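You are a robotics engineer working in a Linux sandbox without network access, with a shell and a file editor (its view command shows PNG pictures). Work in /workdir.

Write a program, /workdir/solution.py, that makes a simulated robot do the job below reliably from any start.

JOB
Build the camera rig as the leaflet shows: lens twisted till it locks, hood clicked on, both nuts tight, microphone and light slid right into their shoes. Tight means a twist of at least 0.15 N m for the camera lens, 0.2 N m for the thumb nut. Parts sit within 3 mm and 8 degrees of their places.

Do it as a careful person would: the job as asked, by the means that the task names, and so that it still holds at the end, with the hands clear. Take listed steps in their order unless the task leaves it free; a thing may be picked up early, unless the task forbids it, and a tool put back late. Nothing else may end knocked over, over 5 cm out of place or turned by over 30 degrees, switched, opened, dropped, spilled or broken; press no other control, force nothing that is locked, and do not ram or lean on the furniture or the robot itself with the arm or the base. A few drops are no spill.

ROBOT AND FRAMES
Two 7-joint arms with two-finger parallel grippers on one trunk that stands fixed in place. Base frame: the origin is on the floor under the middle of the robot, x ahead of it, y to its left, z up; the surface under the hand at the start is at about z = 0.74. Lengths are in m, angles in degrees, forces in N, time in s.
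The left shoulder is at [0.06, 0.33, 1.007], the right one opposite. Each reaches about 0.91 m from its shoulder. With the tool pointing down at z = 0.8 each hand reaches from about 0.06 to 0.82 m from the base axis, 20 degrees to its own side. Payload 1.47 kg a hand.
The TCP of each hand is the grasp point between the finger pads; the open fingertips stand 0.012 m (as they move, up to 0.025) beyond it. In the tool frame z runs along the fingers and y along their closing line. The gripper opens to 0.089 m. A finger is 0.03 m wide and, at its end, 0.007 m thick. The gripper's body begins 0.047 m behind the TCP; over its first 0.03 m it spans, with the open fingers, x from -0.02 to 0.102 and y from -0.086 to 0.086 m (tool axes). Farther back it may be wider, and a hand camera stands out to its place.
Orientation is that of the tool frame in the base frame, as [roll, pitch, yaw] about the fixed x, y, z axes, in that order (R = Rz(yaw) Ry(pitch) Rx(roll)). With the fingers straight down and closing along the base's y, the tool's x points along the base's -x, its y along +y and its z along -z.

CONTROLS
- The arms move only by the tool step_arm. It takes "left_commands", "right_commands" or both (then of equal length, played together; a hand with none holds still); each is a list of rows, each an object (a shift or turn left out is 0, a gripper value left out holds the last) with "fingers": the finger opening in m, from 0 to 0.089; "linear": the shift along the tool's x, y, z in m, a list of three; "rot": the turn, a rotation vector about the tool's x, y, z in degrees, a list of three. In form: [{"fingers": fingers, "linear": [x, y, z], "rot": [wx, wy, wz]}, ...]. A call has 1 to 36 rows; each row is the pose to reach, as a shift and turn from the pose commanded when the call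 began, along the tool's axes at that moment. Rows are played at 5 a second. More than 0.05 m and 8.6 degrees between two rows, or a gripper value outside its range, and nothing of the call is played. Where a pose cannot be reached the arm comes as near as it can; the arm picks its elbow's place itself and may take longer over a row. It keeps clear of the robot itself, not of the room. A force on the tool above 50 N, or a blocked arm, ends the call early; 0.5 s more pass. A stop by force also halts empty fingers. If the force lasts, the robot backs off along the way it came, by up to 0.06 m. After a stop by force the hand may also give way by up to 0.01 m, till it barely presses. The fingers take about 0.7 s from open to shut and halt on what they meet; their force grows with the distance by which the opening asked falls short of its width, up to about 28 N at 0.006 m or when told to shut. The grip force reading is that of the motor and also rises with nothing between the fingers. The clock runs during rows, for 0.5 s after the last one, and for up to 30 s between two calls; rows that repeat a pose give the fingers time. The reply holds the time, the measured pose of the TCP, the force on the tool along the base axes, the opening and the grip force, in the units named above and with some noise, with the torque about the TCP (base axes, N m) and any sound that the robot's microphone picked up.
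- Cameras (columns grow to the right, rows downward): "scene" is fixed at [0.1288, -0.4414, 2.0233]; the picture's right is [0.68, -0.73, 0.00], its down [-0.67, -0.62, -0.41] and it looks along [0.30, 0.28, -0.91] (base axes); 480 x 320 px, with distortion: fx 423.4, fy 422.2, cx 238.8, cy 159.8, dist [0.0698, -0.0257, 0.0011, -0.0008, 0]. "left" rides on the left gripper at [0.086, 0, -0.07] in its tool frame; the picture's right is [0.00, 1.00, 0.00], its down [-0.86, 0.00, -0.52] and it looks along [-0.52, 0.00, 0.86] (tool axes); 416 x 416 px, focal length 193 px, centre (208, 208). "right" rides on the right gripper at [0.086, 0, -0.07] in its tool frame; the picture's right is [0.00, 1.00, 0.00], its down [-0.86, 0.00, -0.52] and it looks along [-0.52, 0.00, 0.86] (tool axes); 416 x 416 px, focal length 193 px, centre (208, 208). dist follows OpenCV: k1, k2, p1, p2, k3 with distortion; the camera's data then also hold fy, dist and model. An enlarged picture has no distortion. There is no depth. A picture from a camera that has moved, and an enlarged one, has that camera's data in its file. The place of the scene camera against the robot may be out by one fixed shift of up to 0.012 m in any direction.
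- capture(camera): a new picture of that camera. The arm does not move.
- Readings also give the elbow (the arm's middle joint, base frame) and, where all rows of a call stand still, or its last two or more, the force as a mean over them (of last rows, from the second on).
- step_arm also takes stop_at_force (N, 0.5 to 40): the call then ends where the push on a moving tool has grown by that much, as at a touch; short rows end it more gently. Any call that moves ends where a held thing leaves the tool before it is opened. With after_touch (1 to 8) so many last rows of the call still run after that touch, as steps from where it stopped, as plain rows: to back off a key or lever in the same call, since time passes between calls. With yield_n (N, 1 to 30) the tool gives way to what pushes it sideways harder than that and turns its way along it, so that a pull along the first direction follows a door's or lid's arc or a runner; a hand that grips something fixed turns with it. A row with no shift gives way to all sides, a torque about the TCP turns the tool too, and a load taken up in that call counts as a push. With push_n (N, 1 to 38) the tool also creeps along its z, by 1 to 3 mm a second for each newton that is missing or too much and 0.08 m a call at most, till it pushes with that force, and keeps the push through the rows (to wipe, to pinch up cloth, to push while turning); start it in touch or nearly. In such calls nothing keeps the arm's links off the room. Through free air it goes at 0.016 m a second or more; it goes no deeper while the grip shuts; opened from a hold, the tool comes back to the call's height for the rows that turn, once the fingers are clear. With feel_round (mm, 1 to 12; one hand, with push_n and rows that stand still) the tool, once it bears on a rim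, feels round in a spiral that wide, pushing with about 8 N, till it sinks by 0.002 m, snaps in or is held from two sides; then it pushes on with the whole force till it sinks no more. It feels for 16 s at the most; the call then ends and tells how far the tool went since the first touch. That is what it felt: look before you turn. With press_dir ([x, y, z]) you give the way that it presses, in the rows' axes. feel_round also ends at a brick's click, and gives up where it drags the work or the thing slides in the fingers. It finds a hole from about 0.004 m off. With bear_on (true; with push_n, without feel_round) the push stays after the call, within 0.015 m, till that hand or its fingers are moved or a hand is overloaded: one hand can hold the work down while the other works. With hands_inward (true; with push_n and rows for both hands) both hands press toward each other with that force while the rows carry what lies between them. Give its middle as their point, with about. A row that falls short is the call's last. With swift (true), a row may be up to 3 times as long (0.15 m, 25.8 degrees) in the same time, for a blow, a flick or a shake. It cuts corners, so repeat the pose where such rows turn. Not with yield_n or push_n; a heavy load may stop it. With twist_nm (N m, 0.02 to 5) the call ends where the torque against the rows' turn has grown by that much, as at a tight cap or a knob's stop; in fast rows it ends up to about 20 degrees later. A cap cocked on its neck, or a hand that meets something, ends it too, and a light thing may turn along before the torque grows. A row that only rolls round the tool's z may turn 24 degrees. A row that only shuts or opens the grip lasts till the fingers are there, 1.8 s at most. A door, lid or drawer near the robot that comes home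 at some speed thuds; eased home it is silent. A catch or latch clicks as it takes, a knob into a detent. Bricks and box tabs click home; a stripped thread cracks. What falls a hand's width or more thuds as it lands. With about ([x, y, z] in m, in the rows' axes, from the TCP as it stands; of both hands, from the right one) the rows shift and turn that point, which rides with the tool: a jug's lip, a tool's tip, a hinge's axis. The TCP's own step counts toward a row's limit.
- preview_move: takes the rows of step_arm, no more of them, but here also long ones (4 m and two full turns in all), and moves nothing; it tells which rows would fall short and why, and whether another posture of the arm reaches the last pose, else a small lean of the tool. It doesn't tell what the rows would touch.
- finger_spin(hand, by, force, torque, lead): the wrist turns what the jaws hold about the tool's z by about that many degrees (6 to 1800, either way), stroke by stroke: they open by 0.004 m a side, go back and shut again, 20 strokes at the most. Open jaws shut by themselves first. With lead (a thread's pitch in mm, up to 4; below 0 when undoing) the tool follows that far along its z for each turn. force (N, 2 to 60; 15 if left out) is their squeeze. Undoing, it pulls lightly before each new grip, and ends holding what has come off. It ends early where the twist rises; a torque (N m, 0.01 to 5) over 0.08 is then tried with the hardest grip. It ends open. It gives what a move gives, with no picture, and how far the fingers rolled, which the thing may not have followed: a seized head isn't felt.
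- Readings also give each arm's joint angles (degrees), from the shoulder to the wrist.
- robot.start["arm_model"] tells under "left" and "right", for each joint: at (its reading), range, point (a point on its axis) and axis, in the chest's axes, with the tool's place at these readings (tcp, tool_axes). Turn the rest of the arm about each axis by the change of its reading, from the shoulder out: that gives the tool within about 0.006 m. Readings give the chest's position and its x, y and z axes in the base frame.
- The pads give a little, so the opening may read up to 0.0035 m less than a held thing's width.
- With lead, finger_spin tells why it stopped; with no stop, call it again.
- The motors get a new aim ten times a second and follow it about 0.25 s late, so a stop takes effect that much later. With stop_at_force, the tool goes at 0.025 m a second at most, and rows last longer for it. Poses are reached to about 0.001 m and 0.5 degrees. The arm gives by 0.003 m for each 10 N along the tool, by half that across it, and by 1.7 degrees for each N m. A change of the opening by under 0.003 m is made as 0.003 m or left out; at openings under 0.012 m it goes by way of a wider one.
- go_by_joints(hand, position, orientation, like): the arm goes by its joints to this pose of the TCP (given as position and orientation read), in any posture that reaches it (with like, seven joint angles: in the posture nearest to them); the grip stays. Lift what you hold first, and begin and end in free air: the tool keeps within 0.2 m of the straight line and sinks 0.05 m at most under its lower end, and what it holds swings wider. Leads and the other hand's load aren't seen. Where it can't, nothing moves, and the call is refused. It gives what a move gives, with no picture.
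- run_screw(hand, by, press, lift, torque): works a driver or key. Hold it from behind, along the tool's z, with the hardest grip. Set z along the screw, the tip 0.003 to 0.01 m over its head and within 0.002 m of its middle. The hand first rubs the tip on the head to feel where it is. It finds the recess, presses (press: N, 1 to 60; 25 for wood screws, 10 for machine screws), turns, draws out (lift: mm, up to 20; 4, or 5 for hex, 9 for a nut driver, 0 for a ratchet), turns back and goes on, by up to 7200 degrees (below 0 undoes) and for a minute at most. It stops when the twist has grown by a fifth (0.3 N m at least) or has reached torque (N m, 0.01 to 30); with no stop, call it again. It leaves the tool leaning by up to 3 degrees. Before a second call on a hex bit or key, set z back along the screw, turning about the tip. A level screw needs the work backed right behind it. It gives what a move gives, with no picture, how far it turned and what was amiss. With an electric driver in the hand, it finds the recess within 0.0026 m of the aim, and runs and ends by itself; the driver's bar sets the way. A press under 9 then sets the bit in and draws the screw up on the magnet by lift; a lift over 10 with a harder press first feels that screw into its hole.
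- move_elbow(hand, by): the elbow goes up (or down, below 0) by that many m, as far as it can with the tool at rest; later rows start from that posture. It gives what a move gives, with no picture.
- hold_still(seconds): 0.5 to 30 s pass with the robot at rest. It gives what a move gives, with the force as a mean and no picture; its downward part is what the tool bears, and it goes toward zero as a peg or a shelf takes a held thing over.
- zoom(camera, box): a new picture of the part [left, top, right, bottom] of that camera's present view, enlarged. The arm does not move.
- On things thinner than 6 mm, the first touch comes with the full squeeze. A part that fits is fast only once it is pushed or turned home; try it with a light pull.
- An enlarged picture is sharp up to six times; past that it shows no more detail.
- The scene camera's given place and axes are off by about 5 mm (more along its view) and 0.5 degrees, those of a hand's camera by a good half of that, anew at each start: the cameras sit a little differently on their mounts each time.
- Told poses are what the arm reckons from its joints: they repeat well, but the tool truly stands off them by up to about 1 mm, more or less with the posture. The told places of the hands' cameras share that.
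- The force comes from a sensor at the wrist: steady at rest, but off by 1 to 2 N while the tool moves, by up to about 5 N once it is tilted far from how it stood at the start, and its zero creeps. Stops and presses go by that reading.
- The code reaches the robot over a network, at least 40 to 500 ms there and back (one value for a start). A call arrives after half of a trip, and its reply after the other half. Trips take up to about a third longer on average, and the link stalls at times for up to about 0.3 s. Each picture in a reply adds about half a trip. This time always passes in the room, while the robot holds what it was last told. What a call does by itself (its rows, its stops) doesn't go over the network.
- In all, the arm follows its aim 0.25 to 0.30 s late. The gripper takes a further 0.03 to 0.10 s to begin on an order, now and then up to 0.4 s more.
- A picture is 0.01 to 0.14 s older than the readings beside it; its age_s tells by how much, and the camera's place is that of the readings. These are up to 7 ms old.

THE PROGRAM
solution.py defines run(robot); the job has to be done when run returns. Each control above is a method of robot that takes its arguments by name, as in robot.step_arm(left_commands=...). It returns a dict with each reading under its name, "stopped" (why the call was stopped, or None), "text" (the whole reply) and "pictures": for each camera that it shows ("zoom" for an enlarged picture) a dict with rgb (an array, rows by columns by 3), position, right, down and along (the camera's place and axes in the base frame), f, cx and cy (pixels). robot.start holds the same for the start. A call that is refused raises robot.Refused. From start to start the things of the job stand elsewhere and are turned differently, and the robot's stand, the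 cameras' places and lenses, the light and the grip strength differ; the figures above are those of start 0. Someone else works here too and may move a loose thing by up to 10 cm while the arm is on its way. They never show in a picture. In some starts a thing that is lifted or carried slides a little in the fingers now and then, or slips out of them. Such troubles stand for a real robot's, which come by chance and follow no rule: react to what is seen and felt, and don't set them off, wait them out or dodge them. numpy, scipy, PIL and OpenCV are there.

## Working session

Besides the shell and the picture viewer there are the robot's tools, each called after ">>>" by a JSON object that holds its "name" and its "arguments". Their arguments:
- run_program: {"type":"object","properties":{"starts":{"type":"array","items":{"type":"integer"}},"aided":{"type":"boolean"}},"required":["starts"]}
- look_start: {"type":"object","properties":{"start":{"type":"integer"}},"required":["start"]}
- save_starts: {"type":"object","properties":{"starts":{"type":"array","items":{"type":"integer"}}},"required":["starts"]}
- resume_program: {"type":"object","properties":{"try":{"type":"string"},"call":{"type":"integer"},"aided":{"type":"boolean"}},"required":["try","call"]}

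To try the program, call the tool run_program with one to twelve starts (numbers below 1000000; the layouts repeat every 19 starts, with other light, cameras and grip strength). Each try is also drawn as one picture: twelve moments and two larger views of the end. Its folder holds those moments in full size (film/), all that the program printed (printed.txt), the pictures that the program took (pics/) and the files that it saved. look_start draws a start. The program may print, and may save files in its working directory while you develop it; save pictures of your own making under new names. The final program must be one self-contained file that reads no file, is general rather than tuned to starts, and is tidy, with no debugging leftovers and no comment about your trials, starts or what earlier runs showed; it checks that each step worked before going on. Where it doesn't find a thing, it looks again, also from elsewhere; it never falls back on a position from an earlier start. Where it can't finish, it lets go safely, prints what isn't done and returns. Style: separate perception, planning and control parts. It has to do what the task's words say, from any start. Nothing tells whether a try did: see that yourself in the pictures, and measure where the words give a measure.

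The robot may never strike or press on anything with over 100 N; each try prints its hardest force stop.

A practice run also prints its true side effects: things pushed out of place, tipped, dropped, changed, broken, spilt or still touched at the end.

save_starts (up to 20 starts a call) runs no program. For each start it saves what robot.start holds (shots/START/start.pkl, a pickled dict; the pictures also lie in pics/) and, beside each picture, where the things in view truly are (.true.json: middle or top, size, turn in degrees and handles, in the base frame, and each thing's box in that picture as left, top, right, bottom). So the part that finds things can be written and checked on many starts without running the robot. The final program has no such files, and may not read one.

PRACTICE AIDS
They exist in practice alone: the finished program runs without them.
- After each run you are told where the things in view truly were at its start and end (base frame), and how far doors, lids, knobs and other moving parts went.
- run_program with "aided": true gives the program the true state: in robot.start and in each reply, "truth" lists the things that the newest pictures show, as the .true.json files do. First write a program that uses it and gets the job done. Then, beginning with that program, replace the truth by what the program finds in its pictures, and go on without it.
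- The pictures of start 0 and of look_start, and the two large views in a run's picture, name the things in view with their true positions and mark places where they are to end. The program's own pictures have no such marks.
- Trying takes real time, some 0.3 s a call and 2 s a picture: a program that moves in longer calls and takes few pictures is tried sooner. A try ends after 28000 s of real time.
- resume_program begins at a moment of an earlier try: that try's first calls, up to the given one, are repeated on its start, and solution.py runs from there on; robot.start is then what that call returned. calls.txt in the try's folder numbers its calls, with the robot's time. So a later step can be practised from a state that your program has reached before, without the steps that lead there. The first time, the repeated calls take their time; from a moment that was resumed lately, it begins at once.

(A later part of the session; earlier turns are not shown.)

>>> {"name": "run_program", "arguments": {"starts": [220,221,222,223,224,225,226,227,231,232,233,238]}}

```text
start 220: the program ran to its end; ended at 1366 s after 563 calls; force stops 0; side effects: none; picture: runs/060_start220/film.png
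truly, at the start (base frame, m): rig base middle [0.678, -0.219, 0.793], turned -91.0 degrees; video camera middle [0.477, -0.108, 0.765], turned -77.0 degrees; battery pack middle [0.778, -0.425, 0.765], turned -21.0 degrees; top bar middle [0.785, -0.214, 0.762], turned -95.0 degrees; wooden grip middle [0.572, -0.131, 0.777], turned -20.0 degrees; wooden grip middle [0.55, -0.23, 0.777], turned 12.0 degrees; shotgun microphone middle [0.455, 0.014, 0.758], turned 138.0 degrees; video light middle [0.48, -0.419, 0.77], turned -148.0 degrees; amber filter middle [0.688, -0.459, 0.774], turned -126.0 degrees; camera lens middle [0.449, -0.231, 0.764], turned 115.0 degrees; lens hood middle [0.492, -0.335, 0.751], turned 168.0 degrees; thumb nut middle [0.69, 0.016, 0.747], turned -115.0 degrees; thumb nut middle [0.627, 0.012, 0.747], turned 86.0 degrees; large sail middle [0.505, -0.559, 0.784], turned -90.0 degrees; large sail middle [0.505, -0.614, 0.784], turned -90.0 degrees; long mast middle [0.67, -0.565, 0.813], turned -90.0 degrees
truly, at the end (base frame, m): rig base middle [0.681, -0.221, 0.793], turned -92.0 degrees; video camera middle [0.66, -0.22, 0.787], turned -92.0 degrees; battery pack middle [0.714, -0.221, 0.778], turned 88.0 degrees; top bar middle [0.664, -0.22, 0.835], turned -91.0 degrees; wooden grip middle [0.661, -0.329, 0.79], turned -50.0 degrees; wooden grip middle [0.666, -0.113, 0.79], turned 11.0 degrees; shotgun microphone middle [0.672, -0.172, 0.854], turned -92.0 degrees; video light middle [0.673, -0.269, 0.866], turned -91.0 degrees; amber filter middle [0.667, -0.269, 0.883], turned -91.0 degrees; camera lens middle [0.616, -0.219, 0.786], turned 88.0 degrees; lens hood middle [0.588, -0.218, 0.786], turned 88.0 degrees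; thumb nut middle [0.667, -0.113, 0.843], turned -132.0 degrees; thumb nut middle [0.661, -0.329, 0.843], turned 64.0 degrees; large sail middle [0.505, -0.559, 0.784], turned -90.0 degrees; large sail middle [0.505, -0.614, 0.784], turned -90.0 degrees; large sail middle [0.505, -0.669, 0.784], turned -90.0 degrees
microphone: the microphone is not where it was
The rig is built.

start 221: the program ran to its end; ended at 1245 s after 524 calls; force stops 0; side effects: none; picture: runs/060_start221/film.png
truly, at the start (base frame, m): rig base middle [0.576, -0.008, 0.793], turned -81.0 degrees; video camera middle [0.434, 0.069, 0.765], turned -86.0 degrees; battery pack middle [0.446, -0.282, 0.765], turned -175.0 degrees; top bar middle [0.723, 0.122, 0.762], turned -88.0 degrees; wooden grip middle [0.362, 0.134, 0.777], turned 81.0 degrees; wooden grip middle [0.552, 0.209, 0.777], turned 87.0 degrees; shotgun microphone middle [0.411, 0.248, 0.758], turned 97.0 degrees; video light middle [0.495, -0.207, 0.77], turned -52.0 degrees; amber filter middle [0.578, -0.21, 0.774], turned -66.0 degrees; camera lens middle [0.426, -0.047, 0.764], turned -110.0 degrees; lens hood middle [0.37, -0.176, 0.751], turned -75.0 degrees; thumb nut middle [0.606, 0.208, 0.747], turned 113.0 degrees; thumb nut middle [0.59, 0.257, 0.747], turned 93.0 degrees; large sail middle [0.455, -0.358, 0.784], turned -90.0 degrees; bar rest middle [0.723, 0.122, 0.747], turned -88.0 degrees; filter block middle [0.577, -0.21, 0.749], turned -66.0 degrees
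truly, at the end (base frame, m): rig base middle [0.582, -0.008, 0.793], turned -82.0 degrees; video camera middle [0.561, -0.011, 0.787], turned -82.0 degrees; battery pack middle [0.614, -0.004, 0.778], turned 98.0 degrees; top bar middle [0.565, -0.011, 0.835], turned -82.0 degrees; wooden grip middle [0.579, -0.118, 0.79], turned 89.0 degrees; wooden grip middle [0.549, 0.097, 0.79], turned 95.0 degrees; shotgun microphone middle [0.566, 0.037, 0.854], turned -82.0 degrees; video light middle [0.582, -0.057, 0.866], turned -82.0 degrees; amber filter middle [0.576, -0.058, 0.883], turned -82.0 degrees; camera lens middle [0.518, -0.017, 0.786], turned 97.0 degrees; lens hood middle [0.489, -0.02, 0.786], turned -82.0 degrees; thumb nut middle [0.579, -0.117, 0.843], turned 99.0 degrees; thumb nut middle [0.55, 0.097, 0.843], turned 79.0 degrees; large sail middle [0.455, -0.413, 0.784], turned -90.0 degrees; large sail middle [0.455, -0.468, 0.784], turned -90.0 degrees; large sail middle [0.455, -0.358, 0.784], turned -90.0 degrees
lens: the lens is not where it was
The rig is built.

start 222: the program ran to its end; ended at 1422 s after 541 calls; force stops 0; side effects: none; picture: runs/060_start222/film.png
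truly, at the start (base frame, m): rig base middle [0.668, -0.11, 0.793], turned -90.0 degrees; video camera middle [0.442, -0.019, 0.765], turned -91.0 degrees; battery pack middle [0.766, -0.238, 0.765], turned 104.0 degrees; top bar middle [0.791, -0.048, 0.762], turned -87.0 degrees; wooden grip middle [0.714, 0.129, 0.777], turned 78.0 degrees; wooden grip middle [0.566, 0.019, 0.777], turned -65.0 degrees; shotgun microphone middle [0.488, 0.081, 0.758], turned -75.0 degrees; video light middle [0.561, -0.282, 0.77], turned -52.0 degrees; amber filter middle [0.726, -0.358, 0.774], turned -79.0 degrees; camera lens middle [0.532, -0.12, 0.764], turned 50.0 degrees; lens hood middle [0.438, -0.212, 0.751], turned 11.0 degrees; thumb nut middle [0.656, 0.057, 0.747], turned -2.0 degrees; thumb nut middle [0.597, 0.134, 0.747], turned 96.0 degrees; large sail middle [0.505, -0.458, 0.784], turned -90.0 degrees; large sail middle [0.505, -0.513, 0.784], turned -90.0 degrees; sail stand middle [0.505, -0.515, 0.775], turned -90.0 degrees
truly, at the end (base frame, m): rig base middle [0.671, -0.11, 0.793], turned -90.0 degrees; video camera middle [0.651, -0.11, 0.787], turned -90.0 degrees; battery pack middle [0.703, -0.11, 0.778], turned -90.0 degrees; top bar middle [0.653, -0.11, 0.835], turned -90.0 degrees; wooden grip middle [0.654, -0.001, 0.79], turned 78.0 degrees; wooden grip middle [0.652, -0.218, 0.79], turned -95.0 degrees; shotgun microphone middle [0.66, -0.063, 0.854], turned -90.0 degrees; video light middle [0.663, -0.158, 0.866], turned -90.0 degrees; amber filter middle [0.657, -0.158, 0.883], turned -90.0 degrees; camera lens middle [0.607, -0.109, 0.786], turned -90.0 degrees; lens hood middle [0.578, -0.109, 0.786], turned -90.0 degrees; thumb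 nut middle [0.653, -0.218, 0.843], turned -91.0 degrees; thumb nut middle [0.654, -0.002, 0.843], turned 72.0 degrees; large sail middle [0.505, -0.458, 0.784], turned -90.0 degrees; large sail middle [0.505, -0.513, 0.784], turned -90.0 degrees; large sail middle [0.505, -0.568, 0.784], turned -90.0 degrees
lens: the lens is not where it was
The rig is built.

start 223: the program ran to its end; ended at 1382 s after 574 calls; force stops 0; side effects: none; picture: runs/060_start223/film.png
truly, at the start (base frame, m): rig base middle [0.618, -0.102, 0.793], turned -93.0 degrees; video camera middle [0.415, -0.021, 0.765], turned -145.0 degrees; battery pack middle [0.398, -0.295, 0.765], turned 38.0 degrees; top bar middle [0.737, -0.137, 0.762], turned -98.0 degrees; wooden grip middle [0.467, 0.082, 0.777], turned 89.0 degrees; wooden grip middle [0.713, 0.103, 0.777], turned 124.0 degrees; shotgun microphone middle [0.368, 0.101, 0.758], turned 8.0 degrees; video light middle [0.476, -0.309, 0.77], turned 61.0 degrees; amber filter middle [0.727, -0.331, 0.774], turned -115.0 degrees; camera lens middle [0.364, -0.138, 0.764], turned -96.0 degrees; lens hood middle [0.498, -0.134, 0.751], turned -86.0 degrees; thumb nut middle [0.591, 0.068, 0.747], turned 123.0 degrees; thumb nut middle [0.468, 0.157, 0.747], turned -123.0 degrees; large sail middle [0.455, -0.458, 0.784], turned -90.0 degrees; large sail middle [0.455, -0.513, 0.784], turned -90.0 degrees; long mast middle [0.62, -0.465, 0.813], turned -90.0 degrees
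truly, at the end (base frame, m): rig base middle [0.623, -0.104, 0.793], turned -95.0 degrees; video camera middle [0.602, -0.102, 0.787], turned -95.0 degrees; battery pack middle [0.655, -0.106, 0.778], turned -95.0 degrees; top bar middle [0.605, -0.102, 0.835], turned -95.0 degrees; wooden grip middle [0.596, -0.209, 0.79], turned 84.0 degrees; wooden grip middle [0.614, 0.006, 0.79], turned 150.0 degrees; shotgun microphone middle [0.616, -0.055, 0.854], turned -95.0 degrees; video light middle [0.611, -0.151, 0.866], turned -96.0 degrees; amber filter middle [0.605, -0.15, 0.883], turned -96.0 degrees; camera lens middle [0.558, -0.098, 0.786], turned 85.0 degrees; lens hood middle [0.53, -0.096, 0.786], turned 86.0 degrees; thumb nut middle [0.597, -0.21, 0.843], turned 58.0 degrees; thumb nut middle [0.614, 0.005, 0.843], turned -151.0 degrees; large sail middle [0.455, -0.458, 0.784], turned -90.0 degrees; large sail middle [0.455, -0.513, 0.784], turned -90.0 degrees; large sail middle [0.455, -0.568, 0.784], turned -90.0 degrees
microphone: the microphone is not where it was
The rig is built.

start 224: the program ran to its end; ended at 1296 s after 515 calls; force stops 0; side effects: none; picture: runs/060_start224/film.png
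truly, at the start (base frame, m): rig base middle [0.622, -0.112, 0.793], turned -91.0 degrees; video camera middle [0.426, -0.021, 0.765], turned -47.0 degrees; battery pack middle [0.558, -0.442, 0.765], turned -69.0 degrees; top bar middle [0.741, -0.068, 0.762], turned -96.0 degrees; wooden grip middle [0.412, 0.156, 0.777], turned 176.0 degrees; wooden grip middle [0.607, 0.083, 0.777], turned -108.0 degrees; shotgun microphone middle [0.408, 0.085, 0.758], turned -83.0 degrees; video light middle [0.486, -0.283, 0.77], turned -107.0 degrees; amber filter middle [0.585, -0.321, 0.774], turned -102.0 degrees; camera lens middle [0.4, -0.131, 0.764], turned -98.0 degrees; lens hood middle [0.408, -0.33, 0.751], turned -151.0 degrees; thumb nut middle [0.544, 0.099, 0.747], turned -8.0 degrees; thumb nut middle [0.592, 0.15, 0.747], turned -163.0 degrees; large sail middle [0.455, -0.459, 0.784], turned -90.0 degrees
truly, at the end (base frame, m): rig base middle [0.628, -0.114, 0.793], turned -92.0 degrees; video camera middle [0.608, -0.113, 0.787], turned -92.0 degrees; battery pack middle [0.66, -0.115, 0.778], turned 88.0 degrees; top bar middle [0.611, -0.113, 0.835], turned -92.0 degrees; wooden grip middle [0.614, -0.005, 0.79], turned -177.0 degrees; wooden grip middle [0.606, -0.221, 0.79], turned -50.0 degrees; shotgun microphone middle [0.62, -0.065, 0.854], turned -92.0 degrees; video light middle [0.62, -0.161, 0.866], turned -92.0 degrees; amber filter middle [0.614, -0.161, 0.883], turned -92.0 degrees; camera lens middle [0.564, -0.111, 0.786], turned 88.0 degrees; lens hood middle [0.535, -0.11, 0.786], turned 88.0 degrees; thumb nut middle [0.607, -0.221, 0.843], turned -62.0 degrees; thumb nut middle [0.614, -0.005, 0.843], turned 179.0 degrees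; large sail middle [0.455, -0.459, 0.784], turned -90.0 degrees; large sail middle [0.455, -0.514, 0.784], turned -90.0 degrees; large sail middle [0.455, -0.569, 0.784], turned -90.0 degrees
The rig is built.

start 225: the program ran to its end; ended at 1508 s after 561 calls; force stops 0; side effects: none; picture: runs/060_start225/film.png
truly, at the start (base frame, m): rig base middle [0.608, -0.199, 0.793], turned 83.0 degrees; video camera middle [0.423, -0.11, 0.765], turned -90.0 degrees; battery pack middle [0.426, -0.419, 0.765], turned 104.0 degrees; top bar middle [0.73, -0.177, 0.762], turned -91.0 degrees; wooden grip middle [0.742, -0.012, 0.777], turned -70.0 degrees; wooden grip middle [0.601, -0.023, 0.777], turned 144.0 degrees; shotgun microphone middle [0.387, 0.036, 0.758], turned -29.0 degrees; video light middle [0.508, -0.43, 0.77], turned -48.0 degrees; amber filter middle [0.733, -0.371, 0.774], turned -97.0 degrees; camera lens middle [0.39, -0.215, 0.764], turned -73.0 degrees; lens hood middle [0.421, -0.317, 0.751], turned -78.0 degrees; thumb nut middle [0.473, -0.205, 0.747], turned -163.0 degrees; thumb nut middle [0.527, -0.001, 0.747], turned 43.0 degrees; large sail middle [0.455, -0.558, 0.784], turned -90.0 degrees
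truly, at the end (base frame, m): rig base middle [0.613, -0.202, 0.793], turned -98.0 degrees; video camera middle [0.593, -0.199, 0.787], turned -98.0 degrees; battery pack middle [0.645, -0.206, 0.778], turned 82.0 degrees; top bar middle [0.596, -0.2, 0.835], turned -98.0 degrees; wooden grip middle [0.611, -0.093, 0.79], turned 11.0 degrees; wooden grip middle [0.581, -0.307, 0.79], turned -164.0 degrees; shotgun microphone middle [0.61, -0.154, 0.854], turned -98.0 degrees; video light middle [0.599, -0.249, 0.866], turned -99.0 degrees; amber filter middle [0.593, -0.249, 0.883], turned -99.0 degrees; camera lens middle [0.549, -0.193, 0.786], turned -98.0 degrees; lens hood middle [0.521, -0.188, 0.786], turned -98.0 degrees; thumb nut middle [0.581, -0.307, 0.843], turned 174.0 degrees; thumb nut middle [0.611, -0.093, 0.843], turned 16.0 degrees; large sail middle [0.455, -0.558, 0.784], turned -90.0 degrees; large sail middle [0.455, -0.613, 0.784], turned -90.0 degrees; large sail middle [0.455, -0.668, 0.784], turned -90.0 degrees
microphone: the microphone is not in its place
The rig is built.

start 226: the program ran to its end; ended at 1402 s after 521 calls; force stops 0; side effects: none; picture: runs/060_start226/film.png
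truly, at the start (base frame, m): rig base middle [0.614, -0.08, 0.793], turned -80.0 degrees; video camera middle [0.457, -0.042, 0.765], turned -9.0 degrees; battery pack middle [0.449, -0.354, 0.765], turned -57.0 degrees; top bar middle [0.749, -0.117, 0.762], turned -95.0 degrees; wooden grip middle [0.648, 0.128, 0.777], turned -97.0 degrees; wooden grip middle [0.346, 0.033, 0.777], turned -87.0 degrees; shotgun microphone middle [0.462, 0.126, 0.758], turned 43.0 degrees; video light middle [0.526, -0.361, 0.77], turned -42.0 degrees; amber filter middle [0.643, -0.309, 0.774], turned -77.0 degrees; camera lens middle [0.398, -0.129, 0.764], turned -90.0 degrees; lens hood middle [0.413, -0.244, 0.751], turned -6.0 degrees; thumb nut middle [0.474, 0.034, 0.747], turned 180.0 degrees; thumb nut middle [0.551, 0.155, 0.747], turned -129.0 degrees; large sail middle [0.455, -0.459, 0.784], turned -90.0 degrees
truly, at the end (base frame, m): rig base middle [0.619, -0.08, 0.793], turned -80.0 degrees; video camera middle [0.598, -0.083, 0.787], turned -80.0 degrees; battery pack middle [0.651, -0.075, 0.778], turned -80.0 degrees; top bar middle [0.602, -0.084, 0.835], turned -80.0 degrees; wooden grip middle [0.584, 0.023, 0.79], turned -26.0 degrees; wooden grip middle [0.62, -0.19, 0.79], turned -77.0 degrees; shotgun microphone middle [0.601, -0.035, 0.854], turned -80.0 degrees; video light middle [0.62, -0.129, 0.866], turned -80.0 degrees; amber filter middle [0.614, -0.129, 0.883], turned -80.0 degrees; camera lens middle [0.555, -0.091, 0.786], turned 99.0 degrees; lens hood middle [0.527, -0.095, 0.786], turned -80.0 degrees; thumb nut middle [0.62, -0.19, 0.843], turned -161.0 degrees; thumb nut middle [0.584, 0.023, 0.843], turned -141.0 degrees;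 large sail middle [0.455, -0.459, 0.784], turned -90.0 degrees; large sail middle [0.455, -0.514, 0.784], turned -90.0 degrees; large sail middle [0.455, -0.569, 0.784], turned -90.0 degrees
camera: the camera lies otherwise than planned
The rig is built.

start 227: the program ran to its end; ended at 164 s after 76 calls; force stops 0; side effects: none; picture: runs/060_start227/film.png
truly, at the start (base frame, m): rig base middle [0.679, -0.043, 0.793], turned -84.0 degrees; video camera middle [0.532, 0.03, 0.765], turned -104.0 degrees; battery pack middle [0.472, -0.259, 0.765], turned 46.0 degrees; top bar middle [0.793, 0.034, 0.762], turned -90.0 degrees; wooden grip middle [0.657, -0.215, 0.777], turned -153.0 degrees; wooden grip middle [0.763, 0.197, 0.777], turned 77.0 degrees; shotgun microphone middle [0.468, 0.165, 0.758], turned 56.0 degrees; video light middle [0.551, -0.308, 0.77], turned 63.0 degrees; amber filter middle [0.77, -0.243, 0.774], turned -76.0 degrees; camera lens middle [0.433, 0.047, 0.764], turned 153.0 degrees; lens hood middle [0.54, -0.114, 0.751], turned -69.0 degrees; thumb nut middle [0.693, 0.191, 0.747], turned 80.0 degrees; thumb nut middle [0.574, 0.14, 0.747], turned 71.0 degrees
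truly, at the end (base frame, m): rig base middle [0.679, -0.043, 0.793], turned -84.0 degrees; video camera middle [0.532, 0.03, 0.765], turned -104.0 degrees; battery pack middle [0.711, -0.04, 0.778], turned 97.0 degrees; top bar middle [0.793, 0.034, 0.762], turned -90.0 degrees; wooden grip middle [0.657, -0.215, 0.777], turned -153.0 degrees; wooden grip middle [0.763, 0.197, 0.777], turned 77.0 degrees; shotgun microphone middle [0.468, 0.165, 0.758], turned 56.0 degrees; video light middle [0.551, -0.308, 0.77], turned 63.0 degrees; amber filter middle [0.77, -0.243, 0.774], turned -76.0 degrees; camera lens middle [0.433, 0.047, 0.764], turned 153.0 degrees; lens hood middle [0.54, -0.114, 0.751], turned -69.0 degrees; thumb nut middle [0.693, 0.191, 0.747], turned 80.0 degrees; thumb nut middle [0.574, 0.14, 0.747], turned 71.0 degrees; large sail middle [0.505, -0.408, 0.784], turned -90.0 degrees; large sail middle [0.505, -0.463, 0.784], turned -90.0 degrees; large sail middle [0.505, -0.518, 0.784], turned -90.0 degrees
battery: it slipped
battery: the battery can't be taken where it is
battery: the battery can't be taken where it is
battery: the battery can't be taken where it is
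battery: the battery can't be taken where it is
battery: the battery can't be taken where it is
battery: the battery can't be taken where it is
giving up on the battery
Not done: battery, camera, lens, hood, left grip, right grip, bar, left nut, right nut, microphone, light, filter

start 231: the program ran to its end; ended at 1546 s after 626 calls; force stops 0; side effects: none; picture: runs/060_start231/film.png
truly, at the start (base frame, m): rig base middle [0.633, -0.103, 0.793], turned -89.0 degrees; video camera middle [0.433, -0.026, 0.765], turned -86.0 degrees; battery pack middle [0.358, -0.105, 0.765], turned 98.0 degrees; top bar middle [0.746, -0.085, 0.762], turned -92.0 degrees; wooden grip middle [0.52, -0.055, 0.777], turned -128.0 degrees; wooden grip middle [0.518, -0.166, 0.777], turned -87.0 degrees; shotgun microphone middle [0.42, 0.099, 0.758], turned -31.0 degrees; video light middle [0.532, -0.321, 0.77], turned -65.0 degrees; amber filter middle [0.667, -0.345, 0.774], turned -114.0 degrees; camera lens middle [0.439, -0.146, 0.764], turned -6.0 degrees; lens hood middle [0.417, -0.27, 0.751], turned 27.0 degrees; thumb nut middle [0.56, 0.088, 0.747], turned -96.0 degrees; thumb nut middle [0.505, 0.146, 0.747], turned 156.0 degrees; large sail middle [0.455, -0.459, 0.784], turned -90.0 degrees
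truly, at the end (base frame, m): rig base middle [0.636, -0.103, 0.793], turned -91.0 degrees; video camera middle [0.615, -0.102, 0.787], turned -91.0 degrees; battery pack middle [0.668, -0.103, 0.778], turned 89.0 degrees; top bar middle [0.618, -0.103, 0.835], turned -91.0 degrees; wooden grip middle [0.618, -0.21, 0.79], turned -129.0 degrees; wooden grip middle [0.62, 0.006, 0.79], turned -94.0 degrees; shotgun microphone middle [0.626, -0.055, 0.854], turned -91.0 degrees; video light middle [0.629, -0.151, 0.866], turned -91.0 degrees; amber filter middle [0.623, -0.151, 0.883], turned -91.0 degrees; camera lens middle [0.571, -0.102, 0.786], turned -91.0 degrees; lens hood middle [0.542, -0.102, 0.786], turned -91.0 degrees; thumb nut middle [0.617, -0.211, 0.843], turned -119.0 degrees; thumb nut middle [0.62, 0.005, 0.843], turned 133.0 degrees; large sail middle [0.455, -0.459, 0.784], turned -90.0 degrees; large sail middle [0.455, -0.514, 0.784], turned -90.0 degrees; large sail middle [0.455, -0.569, 0.784], turned -90.0 degrees
battery: it slipped
microphone: the microphone is not in its place
The rig is built.

start 232: the program ran to its end; ended at 1423 s after 547 calls; force stops 0; side effects: none; picture: runs/060_start232/film.png
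truly, at the start (base frame, m): rig base middle [0.619, -0.126, 0.793], turned -87.0 degrees; video camera middle [0.429, -0.019, 0.765], turned -95.0 degrees; battery pack middle [0.749, -0.334, 0.765], turned -171.0 degrees; top bar middle [0.746, -0.141, 0.762], turned -86.0 degrees; wooden grip middle [0.735, 0.022, 0.777], turned 18.0 degrees; wooden grip middle [0.61, 0.093, 0.777], turned 129.0 degrees; shotgun microphone middle [0.394, 0.1, 0.758], turned 55.0 degrees; video light middle [0.503, -0.356, 0.77], turned 155.0 degrees; amber filter middle [0.616, -0.333, 0.774], turned -88.0 degrees; camera lens middle [0.478, -0.134, 0.764], turned -102.0 degrees; lens hood middle [0.407, -0.236, 0.751], turned -88.0 degrees; thumb nut middle [0.508, 0.059, 0.747], turned -25.0 degrees; thumb nut middle [0.525, 0.109, 0.747], turned -175.0 degrees; large sail middle [0.455, -0.458, 0.784], turned -90.0 degrees; filter block middle [0.615, -0.333, 0.749], turned -88.0 degrees; large sail middle [0.455, -0.513, 0.784], turned -90.0 degrees
truly, at the end (base frame, m): rig base middle [0.625, -0.128, 0.793], turned -88.0 degrees; video camera middle [0.605, -0.128, 0.787], turned -88.0 degrees; battery pack middle [0.657, -0.126, 0.778], turned -88.0 degrees; top bar middle [0.608, -0.128, 0.835], turned -88.0 degrees; wooden grip middle [0.612, -0.237, 0.79], turned 80.0 degrees; wooden grip middle [0.604, -0.02, 0.79], turned 161.0 degrees; shotgun microphone middle [0.614, -0.08, 0.854], turned -88.0 degrees; video light middle [0.621, -0.176, 0.866], turned -88.0 degrees; amber filter middle [0.614, -0.175, 0.883], turned -88.0 degrees; camera lens middle [0.561, -0.129, 0.786], turned 92.0 degrees; lens hood middle [0.532, -0.13, 0.786], turned -34.0 degrees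; thumb nut middle [0.611, -0.236, 0.843], turned -56.0 degrees; thumb nut middle [0.604, -0.02, 0.843], turned 168.0 degrees; large sail middle [0.455, -0.458, 0.784], turned -90.0 degrees; large sail middle [0.455, -0.513, 0.784], turned -90.0 degrees; large sail middle [0.455, -0.568, 0.784], turned -90.0 degrees
microphone: the microphone is not in its place
microphone: the microphone is not all the way in
The rig is built.

start 233: the program ran to its end; ended at 1537 s after 559 calls; force stops 0; side effects: none; picture: runs/060_start233/film.png
truly, at the start (base frame, m): rig base middle [0.714, -0.074, 0.793], turned -87.0 degrees; video camera middle [0.522, -0.031, 0.765], turned -98.0 degrees; battery pack middle [0.834, -0.331, 0.765], turned -103.0 degrees; top bar middle [0.835, -0.111, 0.762], turned -93.0 degrees; wooden grip middle [0.612, -0.132, 0.777], turned 6.0 degrees; wooden grip middle [0.619, -0.016, 0.777], turned 92.0 degrees; shotgun microphone middle [0.503, 0.097, 0.758], turned -43.0 degrees; video light middle [0.591, -0.329, 0.77], turned 14.0 degrees; amber filter middle [0.704, -0.303, 0.774], turned -111.0 degrees; camera lens middle [0.546, -0.141, 0.764], turned -92.0 degrees; lens hood middle [0.522, -0.255, 0.751], turned 164.0 degrees; thumb nut middle [0.585, 0.077, 0.747], turned 48.0 degrees; thumb nut middle [0.58, 0.186, 0.747], turned 171.0 degrees
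truly, at the end (base frame, m): rig base middle [0.707, -0.055, 0.793], turned -87.0 degrees; video camera middle [0.686, -0.056, 0.787], turned -87.0 degrees; battery pack middle [0.74, -0.053, 0.778], turned -87.0 degrees; top bar middle [0.69, -0.056, 0.835], turned -87.0 degrees; wooden grip middle [0.696, -0.164, 0.79], turned 10.0 degrees; wooden grip middle [0.685, 0.052, 0.79], turned 154.0 degrees; shotgun microphone middle [0.695, -0.008, 0.854], turned -87.0 degrees; video light middle [0.703, -0.104, 0.866], turned -87.0 degrees; amber filter middle [0.697, -0.104, 0.883], turned -87.0 degrees; camera lens middle [0.642, -0.058, 0.786], turned 93.0 degrees; lens hood middle [0.614, -0.06, 0.786], turned -87.0 degrees; thumb nut middle [0.695, -0.164, 0.843], turned 65.0 degrees; thumb nut middle [0.684, 0.052, 0.843], turned 152.0 degrees; large sail middle [0.555, -0.458, 0.784], turned -90.0 degrees; large sail middle [0.555, -0.513, 0.784], turned -90.0 degrees; large sail middle [0.555, -0.568, 0.784], turned -90.0 degrees
The rig is built.

start 238: the program ran to its end; ended at 1329 s after 552 calls; force stops 0; side effects: none; picture: runs/060_start238/film.png
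truly, at the start (base frame, m): rig base middle [0.618, -0.06, 0.793], turned -90.0 degrees; video camera middle [0.407, 0.026, 0.765], turned -69.0 degrees; battery pack middle [0.709, -0.299, 0.765], turned -64.0 degrees; top bar middle [0.745, -0.036, 0.762], turned -82.0 degrees; wooden grip middle [0.599, 0.132, 0.777], turned 130.0 degrees; wooden grip middle [0.725, 0.174, 0.777], turned 81.0 degrees; shotgun microphone middle [0.43, 0.186, 0.758], turned 5.0 degrees; video light middle [0.526, -0.237, 0.77], turned -84.0 degrees; amber filter middle [0.631, -0.31, 0.774], turned -76.0 degrees; camera lens middle [0.47, -0.142, 0.764], turned -113.0 degrees; lens hood middle [0.396, -0.236, 0.751], turned 74.0 degrees; thumb nut middle [0.497, 0.037, 0.747], turned -13.0 degrees; thumb nut middle [0.498, 0.112, 0.747], turned -119.0 degrees; large sail middle [0.455, -0.408, 0.784], turned -90.0 degrees; large sail middle [0.455, -0.463, 0.784], turned -90.0 degrees; filter block middle [0.63, -0.311, 0.749], turned -76.0 degrees
truly, at the end (base frame, m): rig base middle [0.623, -0.054, 0.793], turned -90.0 degrees; video camera middle [0.602, -0.054, 0.787], turned -89.0 degrees; battery pack middle [0.655, -0.055, 0.778], turned -90.0 degrees; top bar middle [0.605, -0.054, 0.835], turned -90.0 degrees; wooden grip middle [0.606, -0.162, 0.79], turned 71.0 degrees; wooden grip middle [0.604, 0.053, 0.79], turned 143.0 degrees; shotgun microphone middle [0.612, -0.007, 0.854], turned -90.0 degrees; video light middle [0.615, -0.103, 0.866], turned -89.0 degrees; amber filter middle [0.609, -0.103, 0.883], turned -89.0 degrees; camera lens middle [0.558, -0.055, 0.786], turned 91.0 degrees; lens hood middle [0.529, -0.055, 0.786], turned 91.0 degrees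; thumb nut middle [0.605, -0.162, 0.843], turned -85.0 degrees; thumb nut middle [0.605, 0.054, 0.843], turned -132.0 degrees; large sail middle [0.455, -0.408, 0.784], turned -90.0 degrees; large sail middle [0.455, -0.463, 0.784], turned -90.0 degrees; large sail middle [0.455, -0.518, 0.784], turned -90.0 degrees
light: the light is not in its place
The rig is built.
```

```bash
cd /workdir; tail -30 runs/060_start227/calls.txt | tr '\n' '|'; ls runs/060_start227/pics | grep png | tr '\n' ' '; sed -n 150,214p src/15_things.py; sed -n 285,345p src/45_plan.py
```

```text
47 81.6 s zoom|48 99.1 s go_by_joints|49 102.7 s go_by_joints|50 105.6 s step_arm|51 105.8 s zoom|52 108.2 s step_arm|53 108.4 s zoom|54 111.4 s step_arm|55 112.7 s step_arm|56 114.5 s step_arm|57 114.7 s zoom|58 115.1 s preview_move|59 119.9 s step_arm|60 121.0 s step_arm|61 122.9 s step_arm|62 125.1 s step_arm|63 128.2 s go_by_joints|64 130.4 s go_by_joints|65 130.6 s zoom|66 132.3 s go_by_joints|67 132.6 s zoom|68 133.9 s go_by_joints|69 134.1 s zoom|70 136.5 s go_by_joints|71 138.6 s go_by_joints|72 140.1 s step_arm|73 140.3 s zoom|74 142.0 s go_by_joints|75 142.2 s zoom|76 163.4 s go_by_joints|000_left.png 000_right.png 000_scene.png 004_left.png 006_left.png 008_left.png 011_left.png 013_left.png 015_left.png 019_right.png 021_right.png 024_right.png 026_right.png 028_right.png 031_right.png 034_zoom.png 036_zoom.png 039_zoom.png 042_zoom.png 044_zoom.png 048_zoom.png 051_zoom.png 053_zoom.png 056_zoom.png 058_zoom.png 064_zoom.png 066_zoom.png 071_zoom.png 081_zoom.png 083_zoom.png 085_zoom.png 090_zoom.png 092_zoom.png         self.round = fold > 2
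        self.cloud = shape.cloud
        corners = np.vstack(shape.solids)
        self.middle = (corners.min(0) + corners.max(0)) / 2
        self.radius = np.linalg.norm(corners - self.middle, axis=1).max()
        self.twins = [turn(EZ, 360 * k / fold) for k in range(fold)]
        self.rests = [shift(z=holder)] + [self.lying(turn(axis, degrees)) for axis, degrees in tipped]
        farthest = 90 if mirrored else max([abs(degrees) for _, degrees in tipped], default=0)
        self.leanings = [self.lying(turn(EX, tilt) @ turn(EZ, spin)) for tilt in range(0, farthest + 18, 18)
                         for spin in np.arange(0, 1 if self.round else 360 / fold, 18 / max(np.sin(np.radians(tilt)), 0.05))]
        self.end_over = turn_about(self.middle, EX, 180)

    def alike(self, where):
        """The poses that are all the same as one; what is two-ended may be taken either way once it is tipped."""
        ends = [where, where @ self.end_over] if self.two_ended and where[2, 2] < 0.7 else [where]
        return [end @ twin for end in ends for twin in self.twins]

    def lying(self, attitude):
        rest = attitude @ shift(*-self.middle)
        return raised(rest, -apply(rest, self.cloud)[:, 2].min())

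    def stands(self, present):
        """The ways to set it on the bare table, the best first, as a rest and a lean on that to let go in."""
        rests = self.rests[bool(self.holder):]
        stands = [(rest, np.eye(4)) for k, rest in enumerate(rests) if k < 2 or angle_between(rest[2, :3], present[2, :3]) < 20]
        for k, tilt in enumerate(self.topples):
            stands.insert(2 * k + 1, (rests[k], inverse(rests[k]) @ self.lying(turn(EX, tilt))))
        return stands

    def shape_at(self, resting):
        in_holder = resting[2, 2] > 0.97 and abs(resting[2, 3] % TABLE_Z - self.holder) < 0.003
        return self.with_holder if self.with_holder and in_holder else self.shape


def filter_pinches():
    """By its tab; on edge, by its faces; lying flat or aslant, by two opposite edges."""
    pinches = [Pinch((0, 0, 53), EY, 3.2, (6.5,)), Pinch((0, 0, 53), EX, 23.2, (6.5,), 1.5), Pinch((0, 0, 22), EY, 3.2, (-9,), 2)]
    for x, z, axis, width, cost in [(0, 21, EX, 61.8, 2), (0, 10, EX, 61.8, 3), (0, 36, EX, 61.8, 3), (0, 56, EX, 23.2, 3),
                                    (0, 29.7, EZ, 59.4, 3), (-29, 21.8, EZ, 43.6, 4), (29, 21.8, EZ, 43.6, 4)]:
        angles = [90 * axis[0] + face + slant for face in (0, -180) for slant in range(-30, 31, 15)]
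        pinches.append(Pinch((x, 0, z), axis, width, (4, 1.9, 0.8), cost, angles))
    return pinches


def make_kinds():
    return {
        "base": Kind(base_shape(), [Pinch((0, 30.5, 17), EX, 77, (3.4,)), Pinch((0, 30.5, 17), EX, 77, (1.5,), 1, (-8, 8))]),
        "battery": Kind(battery_shape(), [Pinch((0, 0, 34), EY, 22, (8,)), Pinch((0, 0, 34), EX, 68, (8,), 0.5),
                                          Pinch((0, 0, 25), EX, 68, (2, 7), 1), Pinch((0, 0, 25), EZ, 50, (7,), 1)],
                        2, [(EX, 90), (EY, 90)]),
        "camera": Kind(camera_shape(), [Pinch((5.5, 0, 26), EY, 66, (12,)), Pinch((-45, 19, 22), EZ, 44, (11,)),
                                        Pinch((45, 19, 22), EZ, 44, (11,)), Pinch((-45, -19, 22), EZ, 44, (11,), 1),
                                        Pinch((45, -19, 22), EZ, 44, (11,), 1)],
                       1, [(EX, 90), (EX, -90), (EX, 180), (EY, 90), (EY, -90)]),
        "lens": Kind(lens_shape(), [Pinch((0, 0, 27), EY, 54, (12, 7))], 12, [(EX, 90), (EX, 180)]),
        "hood": Kind(hood_shape(), [Pinch((0, 0, 14), EY, 58, (9, 6, 2.5))], 12, [(EX, 90), (EX, 180)],
                     mirrored=True),
        "grip": Kind(grip_shape(), [Pinch((0, 0, 42), EY, 32, (11, 8))], 12, [(EX, 90)], two_ended=True),
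        "bar": Kind(bar_shape(), [Pinch((0, 0, 4.5), EY, 50, (2.5,), 2)]
                    + [Pinch((x, 0, 4.5), EY, 50, (7.5, 5), abs(x) / 40, range(-30, 31, 15), (0, -8, 8, -15, 15))
                       for x in (0, -24, 24, -48, 48)],
                    1, [(EX, 0), (EX, 180)], 0.014),
        "nut": Kind(nut_shape(), [Pinch((0, 0, 8), EY, 27, (4.5,)), Pinch((0, 0, 5), EY, 27, (2.5,), 2)],
                    12, [(EX, 90), (EX, 180)], topples=(30, 105), mirrored=True),
        "microphone": Kind(microphone_shape(), [Pinch((0, -6, 23.3), EX, 26, (9, 4)), Pinch((0, 31, 23.3), EZ, 20, (7,), 2),
    def place_costs(self, thing, site, hand, grasp, points):
        """The ways to bring a thing to a site with a grasp, as (cost, twin), the best first."""
        options = []
        for twin in thing.kind.twins:
            tools = site.tools(grasp, twin)
            if site.slants[0] <= angle_between(tools[-1][:3, 2], -site.seat[:3, 2]) <= site.slants[1]:
                options.append((self.rate(hand, tools[:0:-1], grasp.opening(self.RELEASE_ROOM), points), twin))
        return sorted((o for o in options if o[0] < np.inf), key=lambda o: o[0])

    def place_reach(self, site, hand, grasp, options, points, coming=None):
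        """A way to one of the placings; those are liked to which the hand turns little from a pose it comes from."""
        gap = grasp.opening(self.RELEASE_ROOM)
        if coming is not None:
            options = sorted(options, key=lambda o: o[0] + difference(site.tools(grasp, o[1])[0], coming)[1] / 90)
        for _, twin in options[:4]:
            tools = site.tools(grasp, twin)
            reach = self.reach(hand, tools, gap, points)
            if reach and self.reach(hand, [tools[-1] @ shift(z=-0.06), tools[-1]], gap, points):
                reach.grasp, reach.twin = grasp, twin
                return reach
        return None

    def holds(self, thing, where=None):
        """The hands and grasps that a thing is or can be held with, as (cost, hand, grasp, pick options)."""
        if where is None and isinstance(thing.carrier, Hand):
            return [(0.0, thing.carrier, Grasp(inverse(thing.local), thing.carrier.gap), None)]
        where = thing.pose if where is None else where
        points = np.vstack([self.obstacles(thing), apply(where, thing.kind.shape_at(where).cloud)])
        points = points[np.linalg.norm(points - where[:3, 3], axis=1) < 0.35]
        rated = [(hand, grasp, self.pick_costs(thing, where, hand, grasp, points))
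                 for hand in self.world.hands for grasp in grasps_of(thing.kind)]
        return sorted(((o[0][0], hand, grasp, o) for hand, grasp, o in rated if o), key=lambda h: h[0])

    def direct(self, thing, holds, site):
        """A pick (None if it is held) and a placing by one hand."""
        points = self.obstacles(thing)
        near = points[np.linalg.norm(points - site.seat[:3, 3], axis=1) < 0.4]
        rated = [(cost, hand, grasp, picks, self.place_costs(thing, site, hand, grasp, near))
                 for cost, hand, grasp, picks in holds]
        for _, hand, grasp, picks, places in sorted((r for r in rated if r[4]), key=lambda r: r[0] + r[4][0][0])[:25]:
            place = self.place_reach(site, hand, grasp, places, points, None if picks else hand.pose)
            pick = place and picks and self.pick_reach(hand, grasp, picks, points, place.poses[1])
            if pick or place and not picks:
                return pick, None, place
        return None

    def meeting(self, thing, grasps, points):
        """Reaches for both hands, with their grasps, to a place in the air where one takes a thing from the other."""
        left, right = (grasps[hand].tool for hand in self.world.hands)
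        centring = inverse(frame(right[:3, 2] - left[:3, 2], left[:3, 2] + right[:3, 2], (left + right)[:3, 3] / 2))
        tree, options = cKDTree(points), []
        for lean, swing, x, z in itertools.product((0, 25, 50, -25), (0, 25, -25), (0.42, 0.48), (0.84, 0.88, 0.94, 1.03)):
            where = shift(x, 0, z) @ turn(EZ, swing) @ turn(EY, -lean) @ frame(EY, -EZ) @ centring
            if self.load_room(thing, where, tree) > 0.03 and all(
                    clearance(where @ g.tool, g.opening(0.014), points) > 0.015 for g in grasps.values()):
                options.append((sum(self.ease(hand, where @ g.tool) for hand, g in grasps.items()) + 15 * z, where))
        for _, where in sorted(options, key=lambda o: o[0])[:5]:
            reaches = [self.reach(hand, [where @ g.tool @ shift(z=-0.12), where @ g.tool], g.opening(0.014), points)
                       for hand, g in grasps.items()]
            if all(reaches):
                a, b = reaches
```

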